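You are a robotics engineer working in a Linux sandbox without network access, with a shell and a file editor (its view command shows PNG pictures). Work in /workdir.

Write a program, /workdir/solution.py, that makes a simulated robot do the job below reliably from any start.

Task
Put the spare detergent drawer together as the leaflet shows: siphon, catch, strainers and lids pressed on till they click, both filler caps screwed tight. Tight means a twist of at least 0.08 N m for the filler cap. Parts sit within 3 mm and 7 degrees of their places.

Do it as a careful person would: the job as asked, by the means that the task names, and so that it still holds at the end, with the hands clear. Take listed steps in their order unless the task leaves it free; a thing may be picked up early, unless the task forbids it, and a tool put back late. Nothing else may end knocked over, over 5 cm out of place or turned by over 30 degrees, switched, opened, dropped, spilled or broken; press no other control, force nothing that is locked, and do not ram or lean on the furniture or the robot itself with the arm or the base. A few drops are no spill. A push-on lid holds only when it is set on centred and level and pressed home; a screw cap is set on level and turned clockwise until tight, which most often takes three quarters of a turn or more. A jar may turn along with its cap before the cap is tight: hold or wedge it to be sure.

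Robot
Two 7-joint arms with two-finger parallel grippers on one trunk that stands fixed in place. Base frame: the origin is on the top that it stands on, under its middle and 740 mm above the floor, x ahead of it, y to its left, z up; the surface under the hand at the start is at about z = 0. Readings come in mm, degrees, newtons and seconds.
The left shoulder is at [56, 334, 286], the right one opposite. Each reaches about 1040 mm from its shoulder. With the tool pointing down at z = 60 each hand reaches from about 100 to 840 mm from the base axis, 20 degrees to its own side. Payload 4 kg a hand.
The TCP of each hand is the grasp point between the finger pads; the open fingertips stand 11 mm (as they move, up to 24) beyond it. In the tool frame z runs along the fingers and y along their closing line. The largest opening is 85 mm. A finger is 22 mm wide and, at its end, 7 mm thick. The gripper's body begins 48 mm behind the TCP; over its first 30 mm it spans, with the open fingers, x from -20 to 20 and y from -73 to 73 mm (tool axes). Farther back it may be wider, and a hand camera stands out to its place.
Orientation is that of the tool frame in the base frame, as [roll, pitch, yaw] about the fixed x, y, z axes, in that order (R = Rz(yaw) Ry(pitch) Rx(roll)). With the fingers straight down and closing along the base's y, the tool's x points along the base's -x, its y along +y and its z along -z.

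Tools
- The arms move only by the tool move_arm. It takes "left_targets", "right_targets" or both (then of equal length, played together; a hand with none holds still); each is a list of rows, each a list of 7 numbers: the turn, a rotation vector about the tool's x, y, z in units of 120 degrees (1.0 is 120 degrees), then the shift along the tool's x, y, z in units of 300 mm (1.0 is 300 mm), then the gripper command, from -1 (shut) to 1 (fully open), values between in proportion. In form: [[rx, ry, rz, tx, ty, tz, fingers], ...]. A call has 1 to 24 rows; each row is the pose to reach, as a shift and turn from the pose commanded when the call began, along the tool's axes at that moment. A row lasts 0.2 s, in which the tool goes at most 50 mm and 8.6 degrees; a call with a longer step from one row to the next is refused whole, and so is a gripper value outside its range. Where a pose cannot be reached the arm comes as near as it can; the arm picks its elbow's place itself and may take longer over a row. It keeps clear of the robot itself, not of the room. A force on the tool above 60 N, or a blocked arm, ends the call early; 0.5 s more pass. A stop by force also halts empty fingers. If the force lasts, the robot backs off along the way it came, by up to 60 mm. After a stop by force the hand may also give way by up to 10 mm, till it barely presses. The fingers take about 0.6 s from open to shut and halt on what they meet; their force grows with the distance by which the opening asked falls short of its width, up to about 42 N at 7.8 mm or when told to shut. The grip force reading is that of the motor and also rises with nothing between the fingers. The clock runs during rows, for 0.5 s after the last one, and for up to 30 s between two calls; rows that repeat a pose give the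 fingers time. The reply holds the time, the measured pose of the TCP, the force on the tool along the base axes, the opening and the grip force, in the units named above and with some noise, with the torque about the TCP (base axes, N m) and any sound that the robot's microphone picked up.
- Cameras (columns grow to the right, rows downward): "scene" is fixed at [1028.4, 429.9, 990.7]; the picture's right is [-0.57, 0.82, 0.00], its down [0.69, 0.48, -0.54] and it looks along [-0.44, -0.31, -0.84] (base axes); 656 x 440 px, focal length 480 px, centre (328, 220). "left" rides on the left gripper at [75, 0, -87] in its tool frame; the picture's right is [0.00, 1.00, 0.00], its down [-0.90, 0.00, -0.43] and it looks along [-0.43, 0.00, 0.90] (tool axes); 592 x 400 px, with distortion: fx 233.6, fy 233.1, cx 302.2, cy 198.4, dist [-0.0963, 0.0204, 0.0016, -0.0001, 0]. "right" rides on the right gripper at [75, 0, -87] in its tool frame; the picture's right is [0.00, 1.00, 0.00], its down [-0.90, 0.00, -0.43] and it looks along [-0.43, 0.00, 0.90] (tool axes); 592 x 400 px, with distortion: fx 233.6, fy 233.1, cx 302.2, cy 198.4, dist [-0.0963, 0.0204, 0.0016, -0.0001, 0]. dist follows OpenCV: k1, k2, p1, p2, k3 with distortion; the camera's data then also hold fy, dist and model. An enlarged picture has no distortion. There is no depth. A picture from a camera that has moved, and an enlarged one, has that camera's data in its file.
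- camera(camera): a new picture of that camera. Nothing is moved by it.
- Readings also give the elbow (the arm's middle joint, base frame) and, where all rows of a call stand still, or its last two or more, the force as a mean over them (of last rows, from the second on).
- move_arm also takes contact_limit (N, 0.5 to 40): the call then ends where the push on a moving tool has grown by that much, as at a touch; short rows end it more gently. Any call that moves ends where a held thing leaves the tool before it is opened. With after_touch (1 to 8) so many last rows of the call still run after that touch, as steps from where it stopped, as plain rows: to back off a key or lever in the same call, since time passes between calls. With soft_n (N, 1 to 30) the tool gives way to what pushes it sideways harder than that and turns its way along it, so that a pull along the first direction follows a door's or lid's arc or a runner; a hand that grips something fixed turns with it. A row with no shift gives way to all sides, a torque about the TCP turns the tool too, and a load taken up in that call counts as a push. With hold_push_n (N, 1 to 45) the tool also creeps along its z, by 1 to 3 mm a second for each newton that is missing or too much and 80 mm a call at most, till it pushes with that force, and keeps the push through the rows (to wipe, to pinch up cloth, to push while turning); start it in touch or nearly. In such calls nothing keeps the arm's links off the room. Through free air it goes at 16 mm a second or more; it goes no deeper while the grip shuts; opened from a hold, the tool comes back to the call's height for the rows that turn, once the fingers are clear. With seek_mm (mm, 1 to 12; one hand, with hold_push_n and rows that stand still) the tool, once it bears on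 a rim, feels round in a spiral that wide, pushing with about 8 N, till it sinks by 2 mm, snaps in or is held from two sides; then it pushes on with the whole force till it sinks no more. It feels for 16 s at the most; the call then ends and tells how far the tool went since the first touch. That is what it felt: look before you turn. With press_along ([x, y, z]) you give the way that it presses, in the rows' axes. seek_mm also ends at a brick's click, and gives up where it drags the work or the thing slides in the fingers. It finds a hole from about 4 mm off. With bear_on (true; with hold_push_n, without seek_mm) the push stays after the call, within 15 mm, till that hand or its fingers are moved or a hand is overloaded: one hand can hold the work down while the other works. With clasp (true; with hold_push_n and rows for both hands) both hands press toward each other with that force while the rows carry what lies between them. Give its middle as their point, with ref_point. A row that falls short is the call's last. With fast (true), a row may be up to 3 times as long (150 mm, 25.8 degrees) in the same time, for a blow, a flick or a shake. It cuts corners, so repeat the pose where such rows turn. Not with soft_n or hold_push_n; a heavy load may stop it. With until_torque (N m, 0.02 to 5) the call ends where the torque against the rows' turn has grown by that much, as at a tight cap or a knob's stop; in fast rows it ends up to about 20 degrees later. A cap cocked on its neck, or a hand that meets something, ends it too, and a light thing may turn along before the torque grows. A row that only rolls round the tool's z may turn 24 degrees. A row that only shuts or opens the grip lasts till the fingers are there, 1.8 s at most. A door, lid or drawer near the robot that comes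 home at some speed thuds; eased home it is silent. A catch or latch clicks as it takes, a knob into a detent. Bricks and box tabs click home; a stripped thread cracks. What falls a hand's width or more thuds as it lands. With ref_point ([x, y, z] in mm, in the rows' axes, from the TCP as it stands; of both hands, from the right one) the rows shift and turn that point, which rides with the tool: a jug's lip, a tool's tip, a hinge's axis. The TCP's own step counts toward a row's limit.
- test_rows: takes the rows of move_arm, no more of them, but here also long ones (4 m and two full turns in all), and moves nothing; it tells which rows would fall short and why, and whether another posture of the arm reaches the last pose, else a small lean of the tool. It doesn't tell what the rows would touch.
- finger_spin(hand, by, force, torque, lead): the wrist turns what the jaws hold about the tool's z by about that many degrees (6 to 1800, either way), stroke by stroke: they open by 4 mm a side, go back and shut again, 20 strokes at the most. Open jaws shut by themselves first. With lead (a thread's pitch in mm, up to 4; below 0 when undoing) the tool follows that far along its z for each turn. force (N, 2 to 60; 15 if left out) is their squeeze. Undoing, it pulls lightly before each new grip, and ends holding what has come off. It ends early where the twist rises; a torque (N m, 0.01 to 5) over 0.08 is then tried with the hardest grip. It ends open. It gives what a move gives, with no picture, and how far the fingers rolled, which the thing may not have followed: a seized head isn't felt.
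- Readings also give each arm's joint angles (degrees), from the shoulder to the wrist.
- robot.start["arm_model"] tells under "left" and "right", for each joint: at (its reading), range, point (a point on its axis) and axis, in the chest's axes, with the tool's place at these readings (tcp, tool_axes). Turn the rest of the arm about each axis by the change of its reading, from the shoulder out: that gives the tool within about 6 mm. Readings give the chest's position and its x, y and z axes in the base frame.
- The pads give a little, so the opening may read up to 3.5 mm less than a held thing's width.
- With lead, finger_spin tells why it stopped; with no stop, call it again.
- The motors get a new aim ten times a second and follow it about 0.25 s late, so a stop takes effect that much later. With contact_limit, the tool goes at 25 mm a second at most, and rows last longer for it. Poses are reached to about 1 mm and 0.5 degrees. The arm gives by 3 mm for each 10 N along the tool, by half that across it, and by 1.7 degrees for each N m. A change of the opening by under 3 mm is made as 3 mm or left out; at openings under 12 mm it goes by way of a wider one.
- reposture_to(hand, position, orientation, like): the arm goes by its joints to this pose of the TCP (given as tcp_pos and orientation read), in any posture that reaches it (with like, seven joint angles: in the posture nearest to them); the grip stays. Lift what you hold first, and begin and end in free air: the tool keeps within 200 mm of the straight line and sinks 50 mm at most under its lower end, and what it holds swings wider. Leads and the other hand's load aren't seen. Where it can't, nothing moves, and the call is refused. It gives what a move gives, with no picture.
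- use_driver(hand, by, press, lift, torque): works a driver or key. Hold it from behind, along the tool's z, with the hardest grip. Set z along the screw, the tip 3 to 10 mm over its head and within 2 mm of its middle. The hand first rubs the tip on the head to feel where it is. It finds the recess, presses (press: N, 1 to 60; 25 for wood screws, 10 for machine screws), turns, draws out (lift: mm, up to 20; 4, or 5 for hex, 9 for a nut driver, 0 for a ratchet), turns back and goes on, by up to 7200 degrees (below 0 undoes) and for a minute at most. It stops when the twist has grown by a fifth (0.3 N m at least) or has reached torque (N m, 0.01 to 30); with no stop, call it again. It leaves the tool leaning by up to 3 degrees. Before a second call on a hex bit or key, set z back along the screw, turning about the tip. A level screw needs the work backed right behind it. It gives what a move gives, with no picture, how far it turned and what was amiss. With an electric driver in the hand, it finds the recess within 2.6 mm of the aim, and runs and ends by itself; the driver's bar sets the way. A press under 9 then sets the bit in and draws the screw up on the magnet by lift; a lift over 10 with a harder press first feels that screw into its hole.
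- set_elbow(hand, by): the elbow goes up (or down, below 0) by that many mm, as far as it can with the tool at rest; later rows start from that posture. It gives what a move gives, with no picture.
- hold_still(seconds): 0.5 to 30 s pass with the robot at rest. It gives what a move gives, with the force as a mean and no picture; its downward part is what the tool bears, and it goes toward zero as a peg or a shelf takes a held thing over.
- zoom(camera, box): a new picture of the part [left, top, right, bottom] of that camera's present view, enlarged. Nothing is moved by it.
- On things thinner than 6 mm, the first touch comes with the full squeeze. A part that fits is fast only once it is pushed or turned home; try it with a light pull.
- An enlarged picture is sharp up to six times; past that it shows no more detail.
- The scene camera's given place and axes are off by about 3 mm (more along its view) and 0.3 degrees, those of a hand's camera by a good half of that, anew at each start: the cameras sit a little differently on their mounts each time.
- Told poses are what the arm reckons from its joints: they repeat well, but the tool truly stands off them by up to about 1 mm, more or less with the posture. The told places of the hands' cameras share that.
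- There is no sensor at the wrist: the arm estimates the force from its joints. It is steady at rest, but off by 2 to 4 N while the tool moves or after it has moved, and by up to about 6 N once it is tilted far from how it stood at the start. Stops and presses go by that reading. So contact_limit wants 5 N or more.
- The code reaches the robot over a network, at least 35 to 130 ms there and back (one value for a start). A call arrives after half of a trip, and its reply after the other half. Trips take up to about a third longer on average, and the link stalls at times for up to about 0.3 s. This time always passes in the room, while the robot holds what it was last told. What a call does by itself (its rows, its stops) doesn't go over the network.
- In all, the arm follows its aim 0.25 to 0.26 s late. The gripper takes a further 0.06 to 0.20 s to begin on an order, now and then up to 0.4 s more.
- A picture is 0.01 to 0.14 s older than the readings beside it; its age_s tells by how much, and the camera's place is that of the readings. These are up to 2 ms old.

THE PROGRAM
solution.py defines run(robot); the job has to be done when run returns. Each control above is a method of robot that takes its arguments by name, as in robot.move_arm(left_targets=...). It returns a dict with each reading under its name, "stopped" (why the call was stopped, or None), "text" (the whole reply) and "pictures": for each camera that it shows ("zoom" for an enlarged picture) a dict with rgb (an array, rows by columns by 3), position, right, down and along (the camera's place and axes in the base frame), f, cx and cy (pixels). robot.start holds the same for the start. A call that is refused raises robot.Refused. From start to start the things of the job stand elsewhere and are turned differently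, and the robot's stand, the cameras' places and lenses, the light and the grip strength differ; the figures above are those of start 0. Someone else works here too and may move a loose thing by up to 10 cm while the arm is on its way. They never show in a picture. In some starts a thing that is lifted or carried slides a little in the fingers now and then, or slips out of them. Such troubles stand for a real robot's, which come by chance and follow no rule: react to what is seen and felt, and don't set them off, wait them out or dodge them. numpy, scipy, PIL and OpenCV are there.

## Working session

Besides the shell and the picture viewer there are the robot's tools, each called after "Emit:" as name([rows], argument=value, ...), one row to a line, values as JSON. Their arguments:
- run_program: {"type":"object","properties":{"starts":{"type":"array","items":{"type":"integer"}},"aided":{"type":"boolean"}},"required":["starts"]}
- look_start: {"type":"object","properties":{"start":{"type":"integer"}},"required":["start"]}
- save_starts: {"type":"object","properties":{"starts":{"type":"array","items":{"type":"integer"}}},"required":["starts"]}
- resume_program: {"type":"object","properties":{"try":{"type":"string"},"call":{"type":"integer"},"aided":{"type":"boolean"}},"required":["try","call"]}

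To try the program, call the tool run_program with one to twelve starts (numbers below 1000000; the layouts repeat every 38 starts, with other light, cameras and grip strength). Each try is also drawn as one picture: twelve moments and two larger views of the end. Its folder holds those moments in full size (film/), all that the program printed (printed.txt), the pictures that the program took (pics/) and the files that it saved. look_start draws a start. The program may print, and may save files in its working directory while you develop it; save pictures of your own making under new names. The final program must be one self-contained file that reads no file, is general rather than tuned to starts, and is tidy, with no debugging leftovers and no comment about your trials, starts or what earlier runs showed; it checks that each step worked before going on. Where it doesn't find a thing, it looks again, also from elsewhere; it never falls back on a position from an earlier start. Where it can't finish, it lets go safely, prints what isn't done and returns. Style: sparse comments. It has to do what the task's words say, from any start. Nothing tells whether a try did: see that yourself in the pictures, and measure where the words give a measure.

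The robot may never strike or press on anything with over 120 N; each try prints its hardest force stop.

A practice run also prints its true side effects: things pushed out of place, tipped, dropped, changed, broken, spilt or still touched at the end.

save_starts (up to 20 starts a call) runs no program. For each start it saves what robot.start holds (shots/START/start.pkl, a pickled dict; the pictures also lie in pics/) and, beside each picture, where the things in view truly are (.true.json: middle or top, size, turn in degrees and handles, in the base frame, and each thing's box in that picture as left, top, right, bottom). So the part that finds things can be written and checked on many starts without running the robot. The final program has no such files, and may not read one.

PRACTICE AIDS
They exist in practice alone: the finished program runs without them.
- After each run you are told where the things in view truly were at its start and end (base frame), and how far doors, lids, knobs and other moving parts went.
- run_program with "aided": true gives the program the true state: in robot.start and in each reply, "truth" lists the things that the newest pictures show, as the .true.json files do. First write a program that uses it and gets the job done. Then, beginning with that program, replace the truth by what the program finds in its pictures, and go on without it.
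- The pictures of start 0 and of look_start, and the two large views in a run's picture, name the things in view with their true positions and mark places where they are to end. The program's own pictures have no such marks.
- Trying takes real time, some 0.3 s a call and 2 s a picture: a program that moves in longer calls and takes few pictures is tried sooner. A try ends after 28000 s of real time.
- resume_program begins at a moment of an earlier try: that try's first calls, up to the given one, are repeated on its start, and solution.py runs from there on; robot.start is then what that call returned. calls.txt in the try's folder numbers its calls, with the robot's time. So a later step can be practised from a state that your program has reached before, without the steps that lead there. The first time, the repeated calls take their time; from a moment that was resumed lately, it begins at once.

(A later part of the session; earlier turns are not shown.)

View /tmp/m.png

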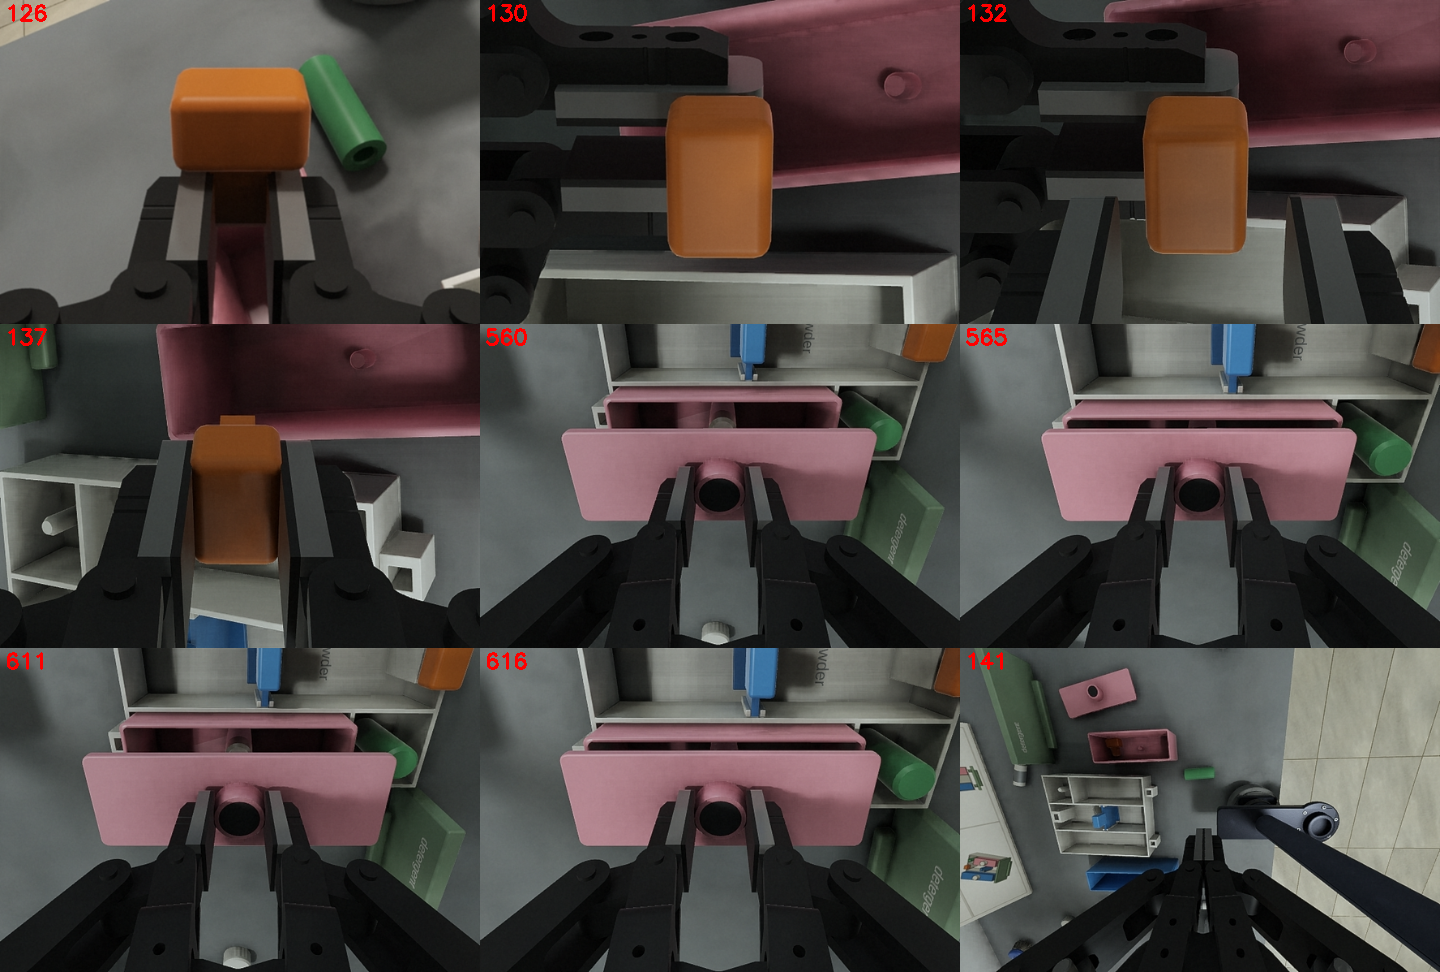

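```bash
cd /workdir && python3 dev/build.py && awk 'length>120' solution.py | wc -l && (python3 -m pyflakes solution.py 2>&1 | head -5); diff /tmp/solution_079.py solution.py; rm -rf /tmp/src_082; cp -r src /tmp/src_082; cp solution.py /tmp/solution_082.py; df -h /workdir | tail -1
```

```text
0
python3.13: No module named pyflakes
1540a1541,1550
> def orange_misfit(shape, T, view):
>     """The share by which a shape's outline at a pose and the orange pixels of a view do not cover each other."""
>     r, g, b = cv2.split(cv2.GaussianBlur(view.rgb, (0, 0), 1.2))
>     seen, drawn = (r > 2.2 * b + 3) & (r > 1.3 * g), np.zeros(r.shape, np.uint8)
>     for solid in shape.solids:
>         points = apply(T, solid.points)[:, None] + circle(2 * solid.radius, 0) @ view.T[:3, :3].T
>         cv2.fillConvexPoly(drawn, cv2.convexHull(np.int32(16 * view.project(points)).reshape(-1, 2)), 1, shift=4)
>     return (seen != drawn).sum() / max(seen.sum(), drawn.sum(), 1)
> 
> 
1915a1926,1928
>         doubtful = part.mishaps or found.score < 0.62 or angle_between(found.T, start) > 4
>         if doubtful and part.kind.tint is orange and 15 < hand.held_width < 22:
>             found = self.best_tilt(part, found, start, views)
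1918a1932,1947
> 
>     def best_tilt(self, catch, found, start, views):
>         """The edges of a catch that is held across its head fit several tilts; its colour tells them apart."""
>         def worth(other):
>             moved = np.linalg.norm(apply(other.T, 8 * Z) - apply(start, 8 * Z))
>             return other.score + other.seen - 3 * orange_misfit(catch.shape, other.T, views[0]) - 0.03 * moved
> 
>         tool, away = catch.base.T, unit(catch.middle - views[0].eye)
>         starts = [twisted(start, np.r_[depth * away, np.radians(tilt) * tool[:3, 1]], apply(start, pivot * Z))
>                   for tilt in range(-27, 28, 9) for pivot in (8, -2) for depth in (0, 5)]
>         prior = spread((2, 0.5, 2), (1, 5, 1), tool[:3, :3])
>         best = max((self.measure(catch, views, prior, T) for T in starts), key=worth)
>         if worth(best) < max(worth(found) + 0.05, 0):
>             return found
>         catch.gripped = inverse(tool) @ best.T
>         return best
/dev/vda        252G   12G   70G  15% /
```

Emit:
run_program(starts=[606,607,608,609,610,611,612,613,614,615,616,617])

```text
start 606: the program ran to its end; ended at 914 s after 662 calls; force stops 0; side effects: none; picture: runs/082_start606/film.png
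truly, at the start (base frame, mm): detergent drawer tray middle [414.0, 278.0, 23.0], turned -137.0 degrees; powder flap middle [286.0, 399.0, 32.0], turned 70.0 degrees; drawer front middle [182.0, -83.0, 37.0], turned 107.0 degrees; detergent tank middle [615.0, 464.0, 30.0], turned 141.0 degrees; softener tank middle [207.0, 169.0, 30.0], turned -45.0 degrees; siphon cap middle [189.0, 380.0, 11.0], turned 31.0 degrees; release catch middle [553.0, 325.0, 9.0], turned -98.0 degrees; strainer middle [690.0, 286.0, 9.0], turned 97.0 degrees; detergent tank lid middle [431.0, 595.0, 11.0], turned -127.0 degrees; filler cap middle [425.0, 464.0, 8.0], turned -179.0 degrees; strainer middle [172.0, 291.0, 9.0], turned 59.0 degrees; softener tank lid middle [244.0, 40.0, 11.0], turned 52.0 degrees; filler cap middle [43.0, 196.0, 8.0], turned 145.0 degrees; leaflet middle [588.0, 20.0, 133.0], turned -138.0 degrees; catch block middle [677.0, 426.0, 9.0], turned -135.0 degrees
truly, at the end (base frame, mm): detergent drawer tray middle [421.0, 287.0, 23.0], turned -146.0 degrees; powder flap middle [420.0, 289.0, 36.0], turned 34.0 degrees; drawer front middle [356.0, 382.0, 38.0], turned -146.0 degrees; detergent tank middle [472.0, 313.0, 34.0], turned 34.0 degrees; softener tank middle [364.0, 271.0, 34.0], turned -146.0 degrees; siphon cap middle [420.0, 189.0, 36.0], turned -101.0 degrees; release catch middle [476.0, 207.0, 45.0], turned 35.0 degrees; detergent tank lid middle [472.0, 313.0, 69.0], turned -146.0 degrees; filler cap middle [472.0, 313.0, 78.0], turned -40.0 degrees; softener tank lid middle [364.0, 271.0, 69.0], turned 34.0 degrees; filler cap middle [364.0, 271.0, 78.0], turned 2.0 degrees; leaflet middle [588.0, 20.0, 133.0], turned -138.0 degrees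; catch block middle [677.0, 426.0, 9.0], turned -135.0 degrees
The drawer is put together.

start 607: the program ran to its end; ended at 825 s after 621 calls; force stops 0; side effects: none; picture: runs/082_start607/film.png
truly, at the start (base frame, mm): detergent drawer tray middle [345.0, 191.0, 23.0], turned 90.0 degrees; powder flap middle [96.0, 212.0, 32.0], turned -163.0 degrees; drawer front middle [266.0, -70.0, 37.0], turned 18.0 degrees; detergent tank middle [327.0, 371.0, 30.0], turned -89.0 degrees; softener tank middle [18.0, -196.0, 30.0], turned -161.0 degrees; siphon cap middle [73.0, 86.0, 11.0], turned 126.0 degrees; release catch middle [379.0, 602.0, 9.0], turned -147.0 degrees; strainer middle [228.0, 442.0, 9.0], turned -77.0 degrees; detergent tank lid middle [98.0, 502.0, 11.0], turned -8.0 degrees; filler cap middle [184.0, 245.0, 8.0], turned -84.0 degrees; strainer middle [191.0, -153.0, 9.0], turned 3.0 degrees; softener tank lid middle [376.0, -208.0, 11.0], turned 154.0 degrees; filler cap middle [186.0, 50.0, 8.0], turned -5.0 degrees; catch block middle [378.0, 480.0, 9.0], turned -90.0 degrees; leaflet middle [591.0, 143.0, 133.0], turned -89.0 degrees; dish brush middle [598.0, 680.0, 20.0], turned -82.0 degrees
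truly, at the end (base frame, mm): detergent drawer tray middle [339.0, 195.0, 23.0], turned 77.0 degrees; powder flap middle [342.0, 195.0, 36.0], turned 77.0 degrees; drawer front middle [452.0, 169.0, 38.0], turned 77.0 degrees; detergent tank middle [320.0, 141.0, 34.0], turned -103.0 degrees; softener tank middle [370.0, 245.0, 34.0], turned 77.0 degrees; siphon cap middle [274.0, 267.0, 36.0], turned -163.0 degrees; release catch middle [245.0, 216.0, 45.0], turned 78.0 degrees; strainer middle [370.0, 245.0, 32.0], turned 166.0 degrees; detergent tank lid middle [320.0, 141.0, 69.0], turned -103.0 degrees; filler cap middle [370.0, 245.0, 78.0], turned 113.0 degrees; softener tank lid middle [370.0, 245.0, 69.0], turned -103.0 degrees; filler cap middle [320.0, 141.0, 78.0], turned 162.0 degrees; leaflet middle [591.0, 143.0, 133.0], turned -89.0 degrees; catch block middle [378.0, 480.0, 9.0], turned -90.0 degrees
The drawer is put together.

start 608: the program ran to its end; ended at 807 s after 620 calls; force stops 0; side effects: none; picture: runs/082_start608/film.png
truly, at the start (base frame, mm): detergent drawer tray middle [617.0, -39.0, 23.0], turned 86.0 degrees; powder flap middle [953.0, -120.0, 32.0], turned -59.0 degrees; drawer front middle [384.0, -24.0, 37.0], turned -155.0 degrees; detergent tank middle [531.0, 249.0, 30.0], turned -83.0 degrees; softener tank middle [374.0, 202.0, 30.0], turned 2.0 degrees; siphon cap middle [182.0, 31.0, 11.0], turned 170.0 degrees; release catch middle [776.0, 255.0, 9.0], turned 1.0 degrees; strainer middle [555.0, 150.0, 9.0], turned 96.0 degrees; detergent tank lid middle [802.0, 45.0, 11.0], turned 179.0 degrees; filler cap middle [492.0, 125.0, 8.0], turned 151.0 degrees; strainer middle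 [233.0, -135.0, 9.0], turned -132.0 degrees; softener tank lid middle [238.0, 270.0, 11.0], turned -99.0 degrees; filler cap middle [126.0, -85.0, 8.0], turned -115.0 degrees; leaflet middle [477.0, -305.0, 133.0], turned 179.0 degrees
truly, at the end (base frame, mm): detergent drawer tray middle [617.0, -33.0, 23.0], turned 74.0 degrees; powder flap middle [620.0, -34.0, 36.0], turned -106.0 degrees; drawer front middle [729.0, -65.0, 38.0], turned 74.0 degrees; detergent tank middle [594.0, -86.0, 34.0], turned -106.0 degrees; softener tank middle [651.0, 15.0, 34.0], turned 73.0 degrees; siphon cap middle [556.0, 43.0, 36.0], turned 165.0 degrees; release catch middle [524.0, -6.0, 45.0], turned 74.0 degrees; strainer middle [651.0, 15.0, 32.0], turned -151.0 degrees; detergent tank lid middle [594.0, -86.0, 69.0], turned 74.0 degrees; filler cap middle [651.0, 15.0, 78.0], turned -32.0 degrees; softener tank lid middle [651.0, 15.0, 69.0], turned -107.0 degrees; filler cap middle [594.0, -86.0, 78.0], turned 123.0 degrees; catch block middle [880.0, -78.0, 9.0], turned 180.0 degrees; leaflet middle [477.0, -305.0, 133.0], turned 179.0 degrees; dish brush middle [1080.0, -298.0, 20.0], turned -172.0 degrees
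The drawer is put together.

start 609: the program ran to its end; ended at 839 s after 629 calls; force stops 0; side effects: none; picture: runs/082_start609/film.png
truly, at the start (base frame, mm): detergent drawer tray middle [331.0, -46.0, 23.0], turned -149.0 degrees; powder flap middle [137.0, 72.0, 32.0], turned 83.0 degrees; drawer front middle [494.0, -346.0, 37.0], turned -96.0 degrees; detergent tank middle [260.0, 309.0, 30.0], turned 81.0 degrees; softener tank middle [355.0, -248.0, 30.0], turned -80.0 degrees; siphon cap middle [314.0, -552.0, 11.0], turned -60.0 degrees; release catch middle [322.0, 210.0, 9.0], turned -87.0 degrees; strainer middle [573.0, 206.0, 9.0], turned -140.0 degrees; detergent tank lid middle [326.0, 137.0, 11.0], turned -92.0 degrees; filler cap middle [101.0, 195.0, 8.0], turned 105.0 degrees; strainer middle [155.0, -379.0, 9.0], turned 7.0 degrees; softener tank lid middle [283.0, -385.0, 11.0], turned -95.0 degrees; filler cap middle [405.0, -459.0, 8.0], turned -115.0 degrees; catch block middle [428.0, 230.0, 9.0], turned -90.0 degrees; leaflet middle [651.0, -56.0, 133.0], turned -92.0 degrees; dish brush middle [648.0, 430.0, 20.0], turned -82.0 degrees
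truly, at the end (base frame, mm): detergent drawer tray middle [335.0, -44.0, 23.0], turned -156.0 degrees; powder flap middle [334.0, -43.0, 36.0], turned 24.0 degrees; drawer front middle [288.0, 61.0, 38.0], turned -156.0 degrees; detergent tank middle [389.0, -28.0, 34.0], turned 24.0 degrees; softener tank middle [277.0, -51.0, 34.0], turned -156.0 degrees; siphon cap middle [317.0, -140.0, 36.0], turned -66.0 degrees; release catch middle [376.0, -133.0, 45.0], turned -156.0 degrees; strainer middle [389.0, -28.0, 32.0], turned 174.0 degrees; detergent tank lid middle [389.0, -28.0, 69.0], turned -155.0 degrees; filler cap middle [277.0, -51.0, 78.0], turned -67.0 degrees; softener tank lid middle [277.0, -51.0, 69.0], turned -156.0 degrees; filler cap middle [389.0, -28.0, 78.0], turned 104.0 degrees; catch block middle [428.0, 230.0, 9.0], turned -90.0 degrees; leaflet middle [651.0, -56.0, 133.0], turned -92.0 degrees
The drawer is put together.

start 610: the program ran to its end; ended at 864 s after 665 calls; force stops 0; side effects: none; picture: runs/082_start610/film.png
truly, at the start (base frame, mm): detergent drawer tray middle [318.0, -85.0, 23.0], turned -85.0 degrees; powder flap middle [420.0, 155.0, 32.0], turned 42.0 degrees; drawer front middle [550.0, -394.0, 37.0], turned -80.0 degrees; detergent tank middle [262.0, 55.0, 30.0], turned -88.0 degrees; softener tank middle [290.0, -235.0, 30.0], turned -83.0 degrees; siphon cap middle [76.0, -237.0, 11.0], turned 164.0 degrees; release catch middle [306.0, 319.0, 9.0], turned -21.0 degrees; strainer middle [479.0, 242.0, 9.0], turned 21.0 degrees; detergent tank lid middle [235.0, 148.0, 11.0], turned -100.0 degrees; filler cap middle [534.0, 309.0, 8.0], turned 108.0 degrees; strainer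 middle [319.0, -389.0, 9.0], turned -69.0 degrees; softener tank lid middle [222.0, -515.0, 11.0], turned 59.0 degrees; filler cap middle [184.0, -376.0, 8.0], turned 18.0 degrees; leaflet middle [609.0, -47.0, 133.0], turned -100.0 degrees; catch block middle [428.0, 230.0, 9.0], turned -90.0 degrees; dish brush middle [648.0, 430.0, 20.0], turned -82.0 degrees
truly, at the end (base frame, mm): detergent drawer tray middle [322.0, -111.0, 23.0], turned -94.0 degrees; powder flap middle [319.0, -110.0, 36.0], turned 86.0 degrees; drawer front middle [206.0, -103.0, 38.0], turned -94.0 degrees; detergent tank middle [332.0, -55.0, 34.0], turned -94.0 degrees; softener tank middle [300.0, -166.0, 34.0], turned -94.0 degrees; siphon cap middle [398.0, -172.0, 36.0], turned 102.0 degrees; release catch middle [418.0, -117.0, 45.0], turned 87.0 degrees; strainer middle [332.0, -55.0, 32.0], turned -79.0 degrees; detergent tank lid middle [332.0, -55.0, 69.0], turned -94.0 degrees; filler cap middle [332.0, -55.0, 78.0], turned -106.0 degrees; softener tank lid middle [300.0, -166.0, 69.0], turned -94.0 degrees; filler cap middle [300.0, -166.0, 78.0], turned 149.0 degrees; leaflet middle [609.0, -47.0, 133.0], turned -100.0 degrees; catch block middle [428.0, 230.0, 9.0], turned -90.0 degrees
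The drawer is put together.

start 611: the program ran to its end; ended at 774 s after 595 calls; force stops 0; side effects: none; picture: runs/082_start611/film.png
truly, at the start (base frame, mm): detergent drawer tray middle [299.0, 71.0, 23.0], turned -91.0 degrees; powder flap middle [272.0, 439.0, 32.0], turned -28.0 degrees; drawer front middle [443.0, -125.0, 37.0], turned -91.0 degrees; detergent tank middle [325.0, 246.0, 30.0], turned -114.0 degrees; softener tank middle [356.0, -163.0, 30.0], turned 17.0 degrees; siphon cap middle [224.0, -89.0, 11.0], turned -156.0 degrees; release catch middle [492.0, 320.0, 9.0], turned -21.0 degrees; strainer middle [287.0, 365.0, 9.0], turned -110.0 degrees; detergent tank lid middle [128.0, 144.0, 11.0], turned 167.0 degrees; filler cap middle [485.0, 220.0, 8.0], turned -94.0 degrees; softener tank lid middle [382.0, -372.0, 11.0], turned 166.0 degrees; filler cap middle [231.0, -216.0, 8.0], turned -36.0 degrees; catch block middle [428.0, 380.0, 9.0], turned -90.0 degrees; dish brush middle [648.0, 580.0, 20.0], turned -82.0 degrees; leaflet middle [650.0, 45.0, 133.0], turned -89.0 degrees
truly, at the end (base frame, mm): detergent drawer tray middle [301.0, 80.0, 23.0], turned -100.0 degrees; powder flap middle [299.0, 80.0, 36.0], turned -100.0 degrees; drawer front middle [187.0, 99.0, 38.0], turned -100.0 degrees; detergent tank middle [318.0, 133.0, 34.0], turned -100.0 degrees; softener tank middle [272.0, 28.0, 34.0], turned 79.0 degrees; siphon cap middle [370.0, 10.0, 36.0], turned 23.0 degrees; release catch middle [396.0, 63.0, 45.0], turned 80.0 degrees; strainer middle [318.0, 133.0, 32.0], turned 145.0 degrees; detergent tank lid middle [318.0, 133.0, 69.0], turned 80.0 degrees; filler cap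 middle [318.0, 133.0, 78.0], turned 32.0 degrees; softener tank lid middle [272.0, 28.0, 69.0], turned -101.0 degrees; filler cap middle [272.0, 28.0, 78.0], turned 148.0 degrees; catch block middle [428.0, 380.0, 9.0], turned -90.0 degrees; leaflet middle [650.0, 45.0, 133.0], turned -89.0 degrees; dish brush middle [648.0, 580.0, 20.0], turned -82.0 degrees
The drawer is put together.

start 612: the program ran to its end; ended at 1354 s after 1060 calls; force stops 0; side effects: none; picture: runs/082_start612/film.png
truly, at the start (base frame, mm): detergent drawer tray middle [257.0, -317.0, 23.0], turned 90.0 degrees; powder flap middle [447.0, -125.0, 32.0], turned 16.0 degrees; drawer front middle [456.0, -573.0, 37.0], turned -79.0 degrees; detergent tank middle [268.0, -156.0, 30.0], turned -107.0 degrees; softener tank middle [226.0, -451.0, 30.0], turned 84.0 degrees; siphon cap middle [370.0, -532.0, 11.0], turned 170.0 degrees; release catch middle [460.0, -58.0, 9.0], turned 49.0 degrees; strainer middle [351.0, 12.0, 9.0], turned -169.0 degrees; detergent tank lid middle [149.0, 123.0, 11.0], turned 74.0 degrees; filler cap middle [432.0, 113.0, 8.0], turned 83.0 degrees; strainer middle [119.0, -662.0, 9.0], turned 128.0 degrees; softener tank lid middle [161.0, -541.0, 11.0], turned 103.0 degrees; filler cap middle [292.0, -556.0, 8.0], turned -4.0 degrees; leaflet middle [630.0, -412.0, 133.0], turned -94.0 degrees; catch block middle [428.0, 30.0, 9.0], turned -90.0 degrees
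truly, at the end (base frame, mm): detergent drawer tray middle [261.0, -295.0, 23.0], turned 86.0 degrees; powder flap middle [263.0, -295.0, 36.0], turned 86.0 degrees; drawer front middle [376.0, -304.0, 38.0], turned 86.0 degrees; detergent tank middle [249.0, -350.0, 34.0], turned -95.0 degrees; softener tank middle [284.0, -241.0, 34.0], turned 85.0 degrees; siphon cap middle [185.0, -233.0, 36.0], turned 130.0 degrees; release catch middle [164.0, -288.0, 45.0], turned -94.0 degrees; strainer middle [284.0, -241.0, 32.0], turned -53.0 degrees; detergent tank lid middle [249.0, -350.0, 69.0], turned -95.0 degrees; filler cap middle [284.0, -241.0, 78.0], turned -138.0 degrees; softener tank lid middle [284.0, -241.0, 69.0], turned -95.0 degrees; filler cap middle [249.0, -350.0, 78.0], turned -74.0 degrees; leaflet middle [630.0, -412.0, 133.0], turned -94.0 degrees; catch block middle [428.0, 30.0, 9.0], turned -90.0 degrees; dish brush middle [648.0, 230.0, 20.0], turned -82.0 degrees
The drawer is put together.

start 613: the program ran to its end; ended at 880 s after 668 calls; force stops 0; side effects: none; picture: runs/082_start613/film.png
truly, at the start (base frame, mm): detergent drawer tray middle [385.0, -205.0, 23.0], turned 124.0 degrees; powder flap middle [388.0, 20.0, 32.0], turned -122.0 degrees; drawer front middle [439.0, -464.0, 37.0], turned 47.0 degrees; detergent tank middle [79.0, -154.0, 30.0], turned -136.0 degrees; softener tank middle [562.0, -318.0, 30.0], turned 26.0 degrees; siphon cap middle [738.0, -456.0, 11.0], turned -165.0 degrees; release catch middle [333.0, -30.0, 9.0], turned -141.0 degrees; strainer middle [88.0, 83.0, 9.0], turned 144.0 degrees; detergent tank lid middle [233.0, -8.0, 11.0], turned -38.0 degrees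; filler cap middle [91.0, -9.0, 8.0], turned 113.0 degrees; strainer middle [512.0, -496.0, 9.0], turned 57.0 degrees; softener tank lid middle [281.0, -431.0, 11.0], turned 32.0 degrees; filler cap middle [585.0, -463.0, 8.0], turned -9.0 degrees; leaflet middle [666.0, -59.0, 133.0], turned -39.0 degrees
truly, at the end (base frame, mm): detergent drawer tray middle [403.0, -198.0, 23.0], turned 110.0 degrees; powder flap middle [405.0, -197.0, 36.0], turned -69.0 degrees; drawer front middle [511.0, -158.0, 38.0], turned 110.0 degrees; detergent tank middle [416.0, -253.0, 34.0], turned -70.0 degrees; softener tank middle [401.0, -139.0, 34.0], turned 110.0 degrees; siphon cap middle [309.0, -173.0, 36.0], turned 5.0 degrees; release catch middle [312.0, -232.0, 45.0], turned -70.0 degrees; detergent tank lid middle [416.0, -253.0, 69.0], turned -70.0 degrees; filler cap middle [401.0, -139.0, 78.0], turned -22.0 degrees; strainer middle [416.0, -253.0, 32.0], turned -70.0 degrees; softener tank lid middle [401.0, -139.0, 69.0], turned 110.0 degrees; filler cap middle [416.0, -253.0, 78.0], turned 176.0 degrees; leaflet middle [666.0, -59.0, 133.0], turned -39.0 degrees; catch block middle [211.0, 112.0, 9.0], turned -45.0 degrees; dish brush middle [225.0, 409.0, 20.0], turned -37.0 degrees
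The drawer is put together.

start 614: the program ran to its end; ended at 846 s after 636 calls; force stops 0; side effects: none; picture: runs/082_start614/film.png
truly, at the start (base frame, mm): detergent drawer tray middle [291.0, -128.0, 23.0], turned -84.0 degrees; powder flap middle [228.0, 283.0, 32.0], turned 46.0 degrees; drawer front middle [386.0, -348.0, 37.0], turned -78.0 degrees; detergent tank middle [354.0, 67.0, 30.0], turned 64.0 degrees; softener tank middle [106.0, -585.0, 30.0], turned 131.0 degrees; siphon cap middle [285.0, -553.0, 11.0], turned -134.0 degrees; release catch middle [407.0, 299.0, 9.0], turned 39.0 degrees; strainer middle [94.0, -144.0, 9.0], turned -11.0 degrees; detergent tank lid middle [101.0, 153.0, 11.0], turned 128.0 degrees; filler cap middle [449.0, 240.0, 8.0], turned -99.0 degrees; strainer middle [484.0, -186.0, 9.0], turned -110.0 degrees; softener tank lid middle [181.0, -435.0, 11.0], turned 59.0 degrees; filler cap middle [376.0, -484.0, 8.0], turned 55.0 degrees; catch block middle [378.0, 180.0, 9.0], turned -90.0 degrees; leaflet middle [614.0, -83.0, 133.0], turned -89.0 degrees; dish brush middle [598.0, 380.0, 20.0], turned -82.0 degrees
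truly, at the end (base frame, mm): detergent drawer tray middle [296.0, -132.0, 23.0], turned -95.0 degrees; powder flap middle [294.0, -132.0, 36.0], turned -95.0 degrees; drawer front middle [181.0, -122.0, 38.0], turned -95.0 degrees; detergent tank middle [308.0, -77.0, 34.0], turned 85.0 degrees; softener tank middle [273.0, -186.0, 34.0], turned -96.0 degrees; siphon cap middle [370.0, -195.0, 36.0], turned 85.0 degrees; release catch middle [392.0, -141.0, 45.0], turned 85.0 degrees; detergent tank lid middle [308.0, -77.0, 69.0], turned 85.0 degrees; filler cap middle [308.0, -77.0, 78.0], turned -15.0 degrees; strainer middle [308.0, -77.0, 32.0], turned -5.0 degrees; softener tank lid middle [273.0, -186.0, 69.0], turned 84.0 degrees; filler cap middle [273.0, -186.0, 78.0], turned -72.0 degrees; catch block middle [378.0, 180.0, 9.0], turned -90.0 degrees; leaflet middle [614.0, -83.0, 133.0], turned -89.0 degrees
The drawer is put together.

start 615: the program ran to its end; ended at 869 s after 677 calls; force stops 0; side effects: none; picture: runs/082_start615/film.png
truly, at the start (base frame, mm): detergent drawer tray middle [339.0, -47.0, 23.0], turned -99.0 degrees; powder flap middle [168.0, 341.0, 32.0], turned -155.0 degrees; drawer front middle [386.0, -360.0, 37.0], turned 179.0 degrees; detergent tank middle [286.0, 116.0, 30.0], turned -86.0 degrees; softener tank middle [410.0, -487.0, 30.0], turned -101.0 degrees; siphon cap middle [419.0, -277.0, 11.0], turned 81.0 degrees; release catch middle [402.0, 396.0, 9.0], turned -175.0 degrees; strainer middle [427.0, 186.0, 9.0], turned -171.0 degrees; detergent tank lid middle [65.0, 117.0, 11.0], turned -92.0 degrees; filler cap middle [271.0, 208.0, 8.0], turned 86.0 degrees; strainer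 middle [205.0, -202.0, 9.0], turned -142.0 degrees; softener tank lid middle [143.0, -447.0, 11.0], turned -64.0 degrees; filler cap middle [351.0, -187.0, 8.0], turned 164.0 degrees; leaflet middle [588.0, -23.0, 133.0], turned -92.0 degrees; catch block middle [378.0, 280.0, 9.0], turned -90.0 degrees; dish brush middle [598.0, 480.0, 20.0], turned -82.0 degrees
truly, at the end (base frame, mm): detergent drawer tray middle [337.0, -49.0, 23.0], turned -107.0 degrees; powder flap middle [334.0, -48.0, 36.0], turned -107.0 degrees; drawer front middle [226.0, -16.0, 38.0], turned -107.0 degrees; detergent tank middle [361.0, 3.0, 34.0], turned -107.0 degrees; softener tank middle [303.0, -98.0, 34.0], turned -108.0 degrees; siphon cap middle [397.0, -126.0, 36.0], turned 163.0 degrees; release catch middle [430.0, -77.0, 45.0], turned 73.0 degrees; strainer middle [361.0, 3.0, 32.0], turned -127.0 degrees; detergent tank lid middle [361.0, 3.0, 69.0], turned -106.0 degrees; filler cap middle [361.0, 3.0, 78.0], turned -91.0 degrees; softener tank lid middle [303.0, -98.0, 69.0], turned -108.0 degrees; filler cap middle [303.0, -98.0, 78.0], turned -25.0 degrees; leaflet middle [588.0, -23.0, 133.0], turned -92.0 degrees; catch block middle [378.0, 280.0, 9.0], turned -90.0 degrees; dish brush middle [598.0, 480.0, 20.0], turned -82.0 degrees
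The drawer is put together.

start 616: the program ran to its end; ended at 822 s after 636 calls; force stops 0; side effects: none; picture: runs/082_start616/film.png
truly, at the start (base frame, mm): detergent drawer tray middle [365.0, -5.0, 23.0], turned -108.0 degrees; powder flap middle [133.0, 403.0, 32.0], turned 17.0 degrees; drawer front middle [443.0, -228.0, 37.0], turned 64.0 degrees; detergent tank middle [288.0, 158.0, 30.0], turned -95.0 degrees; softener tank middle [161.0, 1.0, 30.0], turned -161.0 degrees; siphon cap middle [177.0, -190.0, 11.0], turned -153.0 degrees; release catch middle [488.0, 174.0, 9.0], turned 4.0 degrees; strainer middle [542.0, 346.0, 9.0], turned -102.0 degrees; detergent tank lid middle [416.0, 251.0, 11.0], turned -87.0 degrees; filler cap middle [241.0, 255.0, 8.0], turned 147.0 degrees; strainer middle [292.0, -201.0, 9.0], turned 86.0 degrees; softener tank lid middle [246.0, -320.0, 11.0], turned 103.0 degrees; filler cap middle [381.0, -422.0, 8.0], turned 156.0 degrees; leaflet middle [652.0, -4.0, 133.0], turned -84.0 degrees; catch block middle [428.0, 330.0, 9.0], turned -90.0 degrees
truly, at the end (base frame, mm): detergent drawer tray middle [370.0, -6.0, 23.0], turned -113.0 degrees; powder flap middle [368.0, -5.0, 36.0], turned 67.0 degrees; drawer front middle [264.0, 39.0, 38.0], turned -113.0 degrees; detergent tank middle [399.0, 43.0, 34.0], turned -113.0 degrees; softener tank middle [331.0, -51.0, 34.0], turned 66.0 degrees; siphon cap middle [421.0, -89.0, 36.0], turned 157.0 degrees; release catch middle [459.0, -44.0, 45.0], turned 67.0 degrees; strainer middle [399.0, 43.0, 32.0], turned 97.0 degrees; detergent tank lid middle [399.0, 43.0, 69.0], turned -113.0 degrees; filler cap middle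 [399.0, 43.0, 78.0], turned -82.0 degrees; strainer middle [331.0, -51.0, 32.0], turned -159.0 degrees; softener tank lid middle [331.0, -51.0, 69.0], turned 66.0 degrees; filler cap middle [331.0, -51.0, 78.0], turned 26.0 degrees; catch block middle [428.0, 330.0, 9.0], turned -90.0 degrees; leaflet middle [652.0, -4.0, 133.0], turned -84.0 degrees
The drawer is put together.

start 617: the program ran to its end; ended at 824 s after 645 calls; force stops 0; side effects: none; picture: runs/082_start617/film.png
truly, at the start (base frame, mm): detergent drawer tray middle [310.0, -96.0, 23.0], turned 101.0 degrees; powder flap middle [449.0, 110.0, 32.0], turned 114.0 degrees; drawer front middle [462.0, -397.0, 37.0], turned 107.0 degrees; detergent tank middle [294.0, 52.0, 30.0], turned -87.0 degrees; softener tank middle [322.0, -269.0, 30.0], turned -89.0 degrees; siphon cap middle [16.0, -415.0, 11.0], turned 102.0 degrees; release catch middle [365.0, 177.0, 9.0], turned 122.0 degrees; strainer middle [491.0, 205.0, 9.0], turned 78.0 degrees; detergent tank lid middle [199.0, 177.0, 11.0], turned -106.0 degrees; filler cap middle [486.0, -25.0, 8.0], turned -109.0 degrees; strainer middle [473.0, -206.0, 9.0], turned -46.0 degrees; softener tank lid middle [241.0, -358.0, 11.0], turned 75.0 degrees; filler cap middle [360.0, -423.0, 8.0], turned -12.0 degrees; leaflet middle [647.0, -87.0, 133.0], turned -86.0 degrees; catch block middle [428.0, 230.0, 9.0], turned -90.0 degrees; dish brush middle [648.0, 430.0, 20.0], turned -82.0 degrees
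truly, at the end (base frame, mm): detergent drawer tray middle [297.0, -94.0, 23.0], turned 91.0 degrees; powder flap middle [299.0, -94.0, 36.0], turned 91.0 degrees; drawer front middle [412.0, -92.0, 38.0], turned 91.0 degrees; detergent tank middle [290.0, -151.0, 34.0], turned -89.0 degrees; softener tank middle [314.0, -38.0, 34.0], turned -90.0 degrees; siphon cap middle [216.0, -39.0, 36.0], turned -16.0 degrees; release catch middle [200.0, -96.0, 45.0], turned -89.0 degrees; strainer middle [314.0, -38.0, 32.0], turned -104.0 degrees; detergent tank lid middle [290.0, -151.0, 69.0], turned -89.0 degrees; filler cap middle [314.0, -38.0, 78.0], turned 27.0 degrees; strainer middle [290.0, -151.0, 32.0], turned 106.0 degrees; softener tank lid middle [314.0, -38.0, 69.0], turned 90.0 degrees; filler cap middle [290.0, -151.0, 78.0], turned -132.0 degrees; leaflet middle [647.0, -87.0, 133.0], turned -86.0 degrees; catch block middle [428.0, 230.0, 9.0], turned -90.0 degrees; dish brush middle [648.0, 430.0, 20.0], turned -82.0 degrees
The drawer is put together.
```

```bash
cd /workdir && cmp solution.py runs/082_start617/solution.py && cmp solution.py /tmp/solution_082.py && echo same; for s in $(seq 606 617); do echo -n "$s: $(tail -1 runs/082_start$s/calls.txt | cut -d' ' -f2) s: "; awk '{ if ($4!=p) { if ((p=="move_arm" && n>13) || (p=="zoom" && n>8 && t>75)) printf "%s@%d %s x%d | ", s, t, p, n; s=$1; t=$2; p=$4; n=0 } n++; if ($4=="finger_spin") k++ } END {print " spins",k}' runs/082_start$s/calls.txt; done
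```

```text
same
606: 913.5 s:  spins 9
607: 825.2 s: 286@338 zoom x9 |  spins 8
608: 806.9 s:  spins 8
609: 838.7 s:  spins 8
610: 864.0 s: 97@78 zoom x9 |  spins 8
611: 774.0 s:  spins 8
612: 1354.1 s: 316@350 zoom x18 | 336@378 zoom x19 | 372@427 zoom x15 | 411@486 zoom x18 | 430@498 zoom x17 | 448@511 zoom x18 | 467@526 zoom x16 | 484@538 zoom x20 | 516@577 zoom x21 | 538@592 zoom x14 | 553@605 zoom x17 | 571@618 zoom x14 | 586@632 zoom x13 | 604@655 zoom x9 | 614@665 zoom x21 | 637@684 zoom x21 | 662@706 zoom x15 |  spins 7
613: 880.3 s: 93@64 move_arm x25 |  spins 8
614: 845.6 s: 122@95 zoom x10 |  spins 8
615: 869.0 s: 350@388 zoom x13 | 395@457 zoom x18 |  spins 7
616: 822.4 s:  spins 7
617: 824.2 s:  spins 8
```

View /workdir/runs/082_start612/film.png

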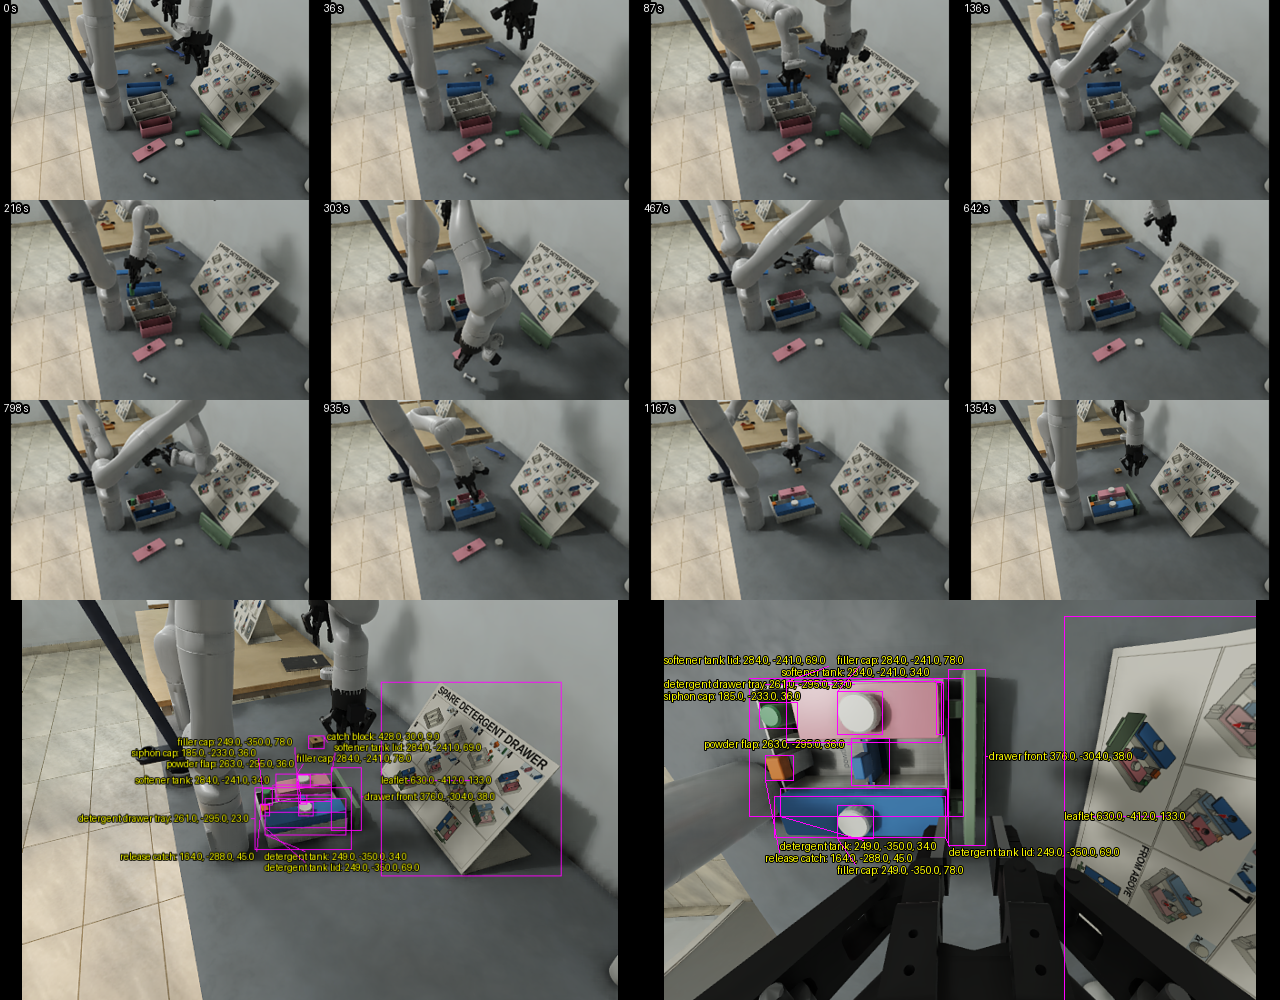

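```bash
cd /workdir && cat > /tmp/v2.py <<'E'
import cv2,glob,numpy as np,sys
def picmap(r):
    calls=[int(l.split()[0]) for l in open(r+'/calls.txt') if 'zoom' in l]
    fs=sorted(glob.glob(r+'/pics/*_zoom.json'),key=lambda f:int(f.split('/')[-1].split('_')[0]))
    return dict(zip(calls[::-1],fs[::-1]))
rows=[]
for a in sys.argv[2:]:
    s,n=map(int,a.split(':')); R=f'runs/082_start{s}'; M=picmap(R); L=[l.split() for l in open(R+'/calls.txt')]
    first=[k for k in sorted(M) if k-1 not in M]; i=first.index(max(k for k in first if k<=n)); ims=[]
    print(s,' '.join(f'{l[0]}{l[3][0]}' for l in L[first[i-3]-1:first[i]]))
    for k in first[i-3:i+2]:
        im=cv2.imread(M[k][:-4]+'png'); im=(255*(cv2.resize(im,(326,220),interpolation=cv2.INTER_AREA)/255)**.75).astype(np.uint8); cv2.putText(im,f'{s}:{k}',(5,18),0,.6,(0,0,255),2); ims.append(im)
    rows.append(np.hstack(ims))
cv2.imwrite(sys.argv[1],np.vstack(rows))
E
python3 /tmp/v2.py /tmp/m.png 612:316 612:372 612:411 612:516 612:604 612:700; python3 /tmp/v2.py /tmp/m2.png 615:350 615:395 607:286 610:97 614:122 613:93
```

```text
612 305z 306m 307z 308m 309m 310m 311m 312z 313r 314r 315r 316z
612 336z 337z 338z 339z 340z 341z 342z 343z 344z 345z 346z 347z 348z 349z 350z 351z 352z 353z 354z 355m 356m 357z 358m 359m 360m 361m 362z 363z 364r 365m 366m 367m 368m 369r 370r 371m 372z
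612 400z 401m 402z 403m 404m 405m 406m 407z 408r 409r 410r 411z
612 467z 468z 469z 470z 471z 472z 473z 474z 475z 476z 477z 478z 479z 480z 481z 482z 483r 484z 485z 486z 487z 488z 489z 490z 491z 492z 493z 494z 495z 496z 497z 498z 499z 500z 501z 502z 503z 504r 505z 506z 507z 508z 509z 510z 511z 512r 513r 514r 515r 516z
612 553z 554z 555z 556z 557z 558z 559z 560z 561z 562z 563z 564z 565z 566z 567z 568z 569z 570r 571z 572z 573z 574z 575z 576z 577z 578z 579z 580z 581z 582z 583z 584z 585r 586z 587z 588z 589z 590z 591z 592z 593z 594z 595z 596z 597z 598z 599r 600r 601r 602r 603r 604z
612 679z 680m 681m 682m 683m 684z 685r 686r 687z 688z 689z 690m 691m 692z
615 331z 332m 333m 334m 335m 336z 337r 338r 339z 340z 341z 342z 343z 344z 345z 346z 347r 348r 349m 350z
615 377z 378m 379m 380m 381m 382z 383m 384r 385r 386z 387m 388r 389m 390m 391m 392m 393r 394m 395z
607 261z 262z 263z 264z 265z 266z 267z 268z 269m 270m 271z 272m 273m 274m 275m 276z 277r 278r 279r 280m 281m 282m 283m 284r 285m 286z
610 76z 77z 78z 79m 80m 81z 82z 83z 84m 85m 86m 87m 88m 89m 90m 91z 92z 93z 94r 95r 96m 97z
614 104z 105z 106z 107m 108m 109z 110z 111z 112m 113m 114m 115m 116m 117z 118z 119z 120r 121m 122z
613 78z 79m 80m 81m 82m 83z 84r 85z 86z 87z 88m 89m 90z
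```

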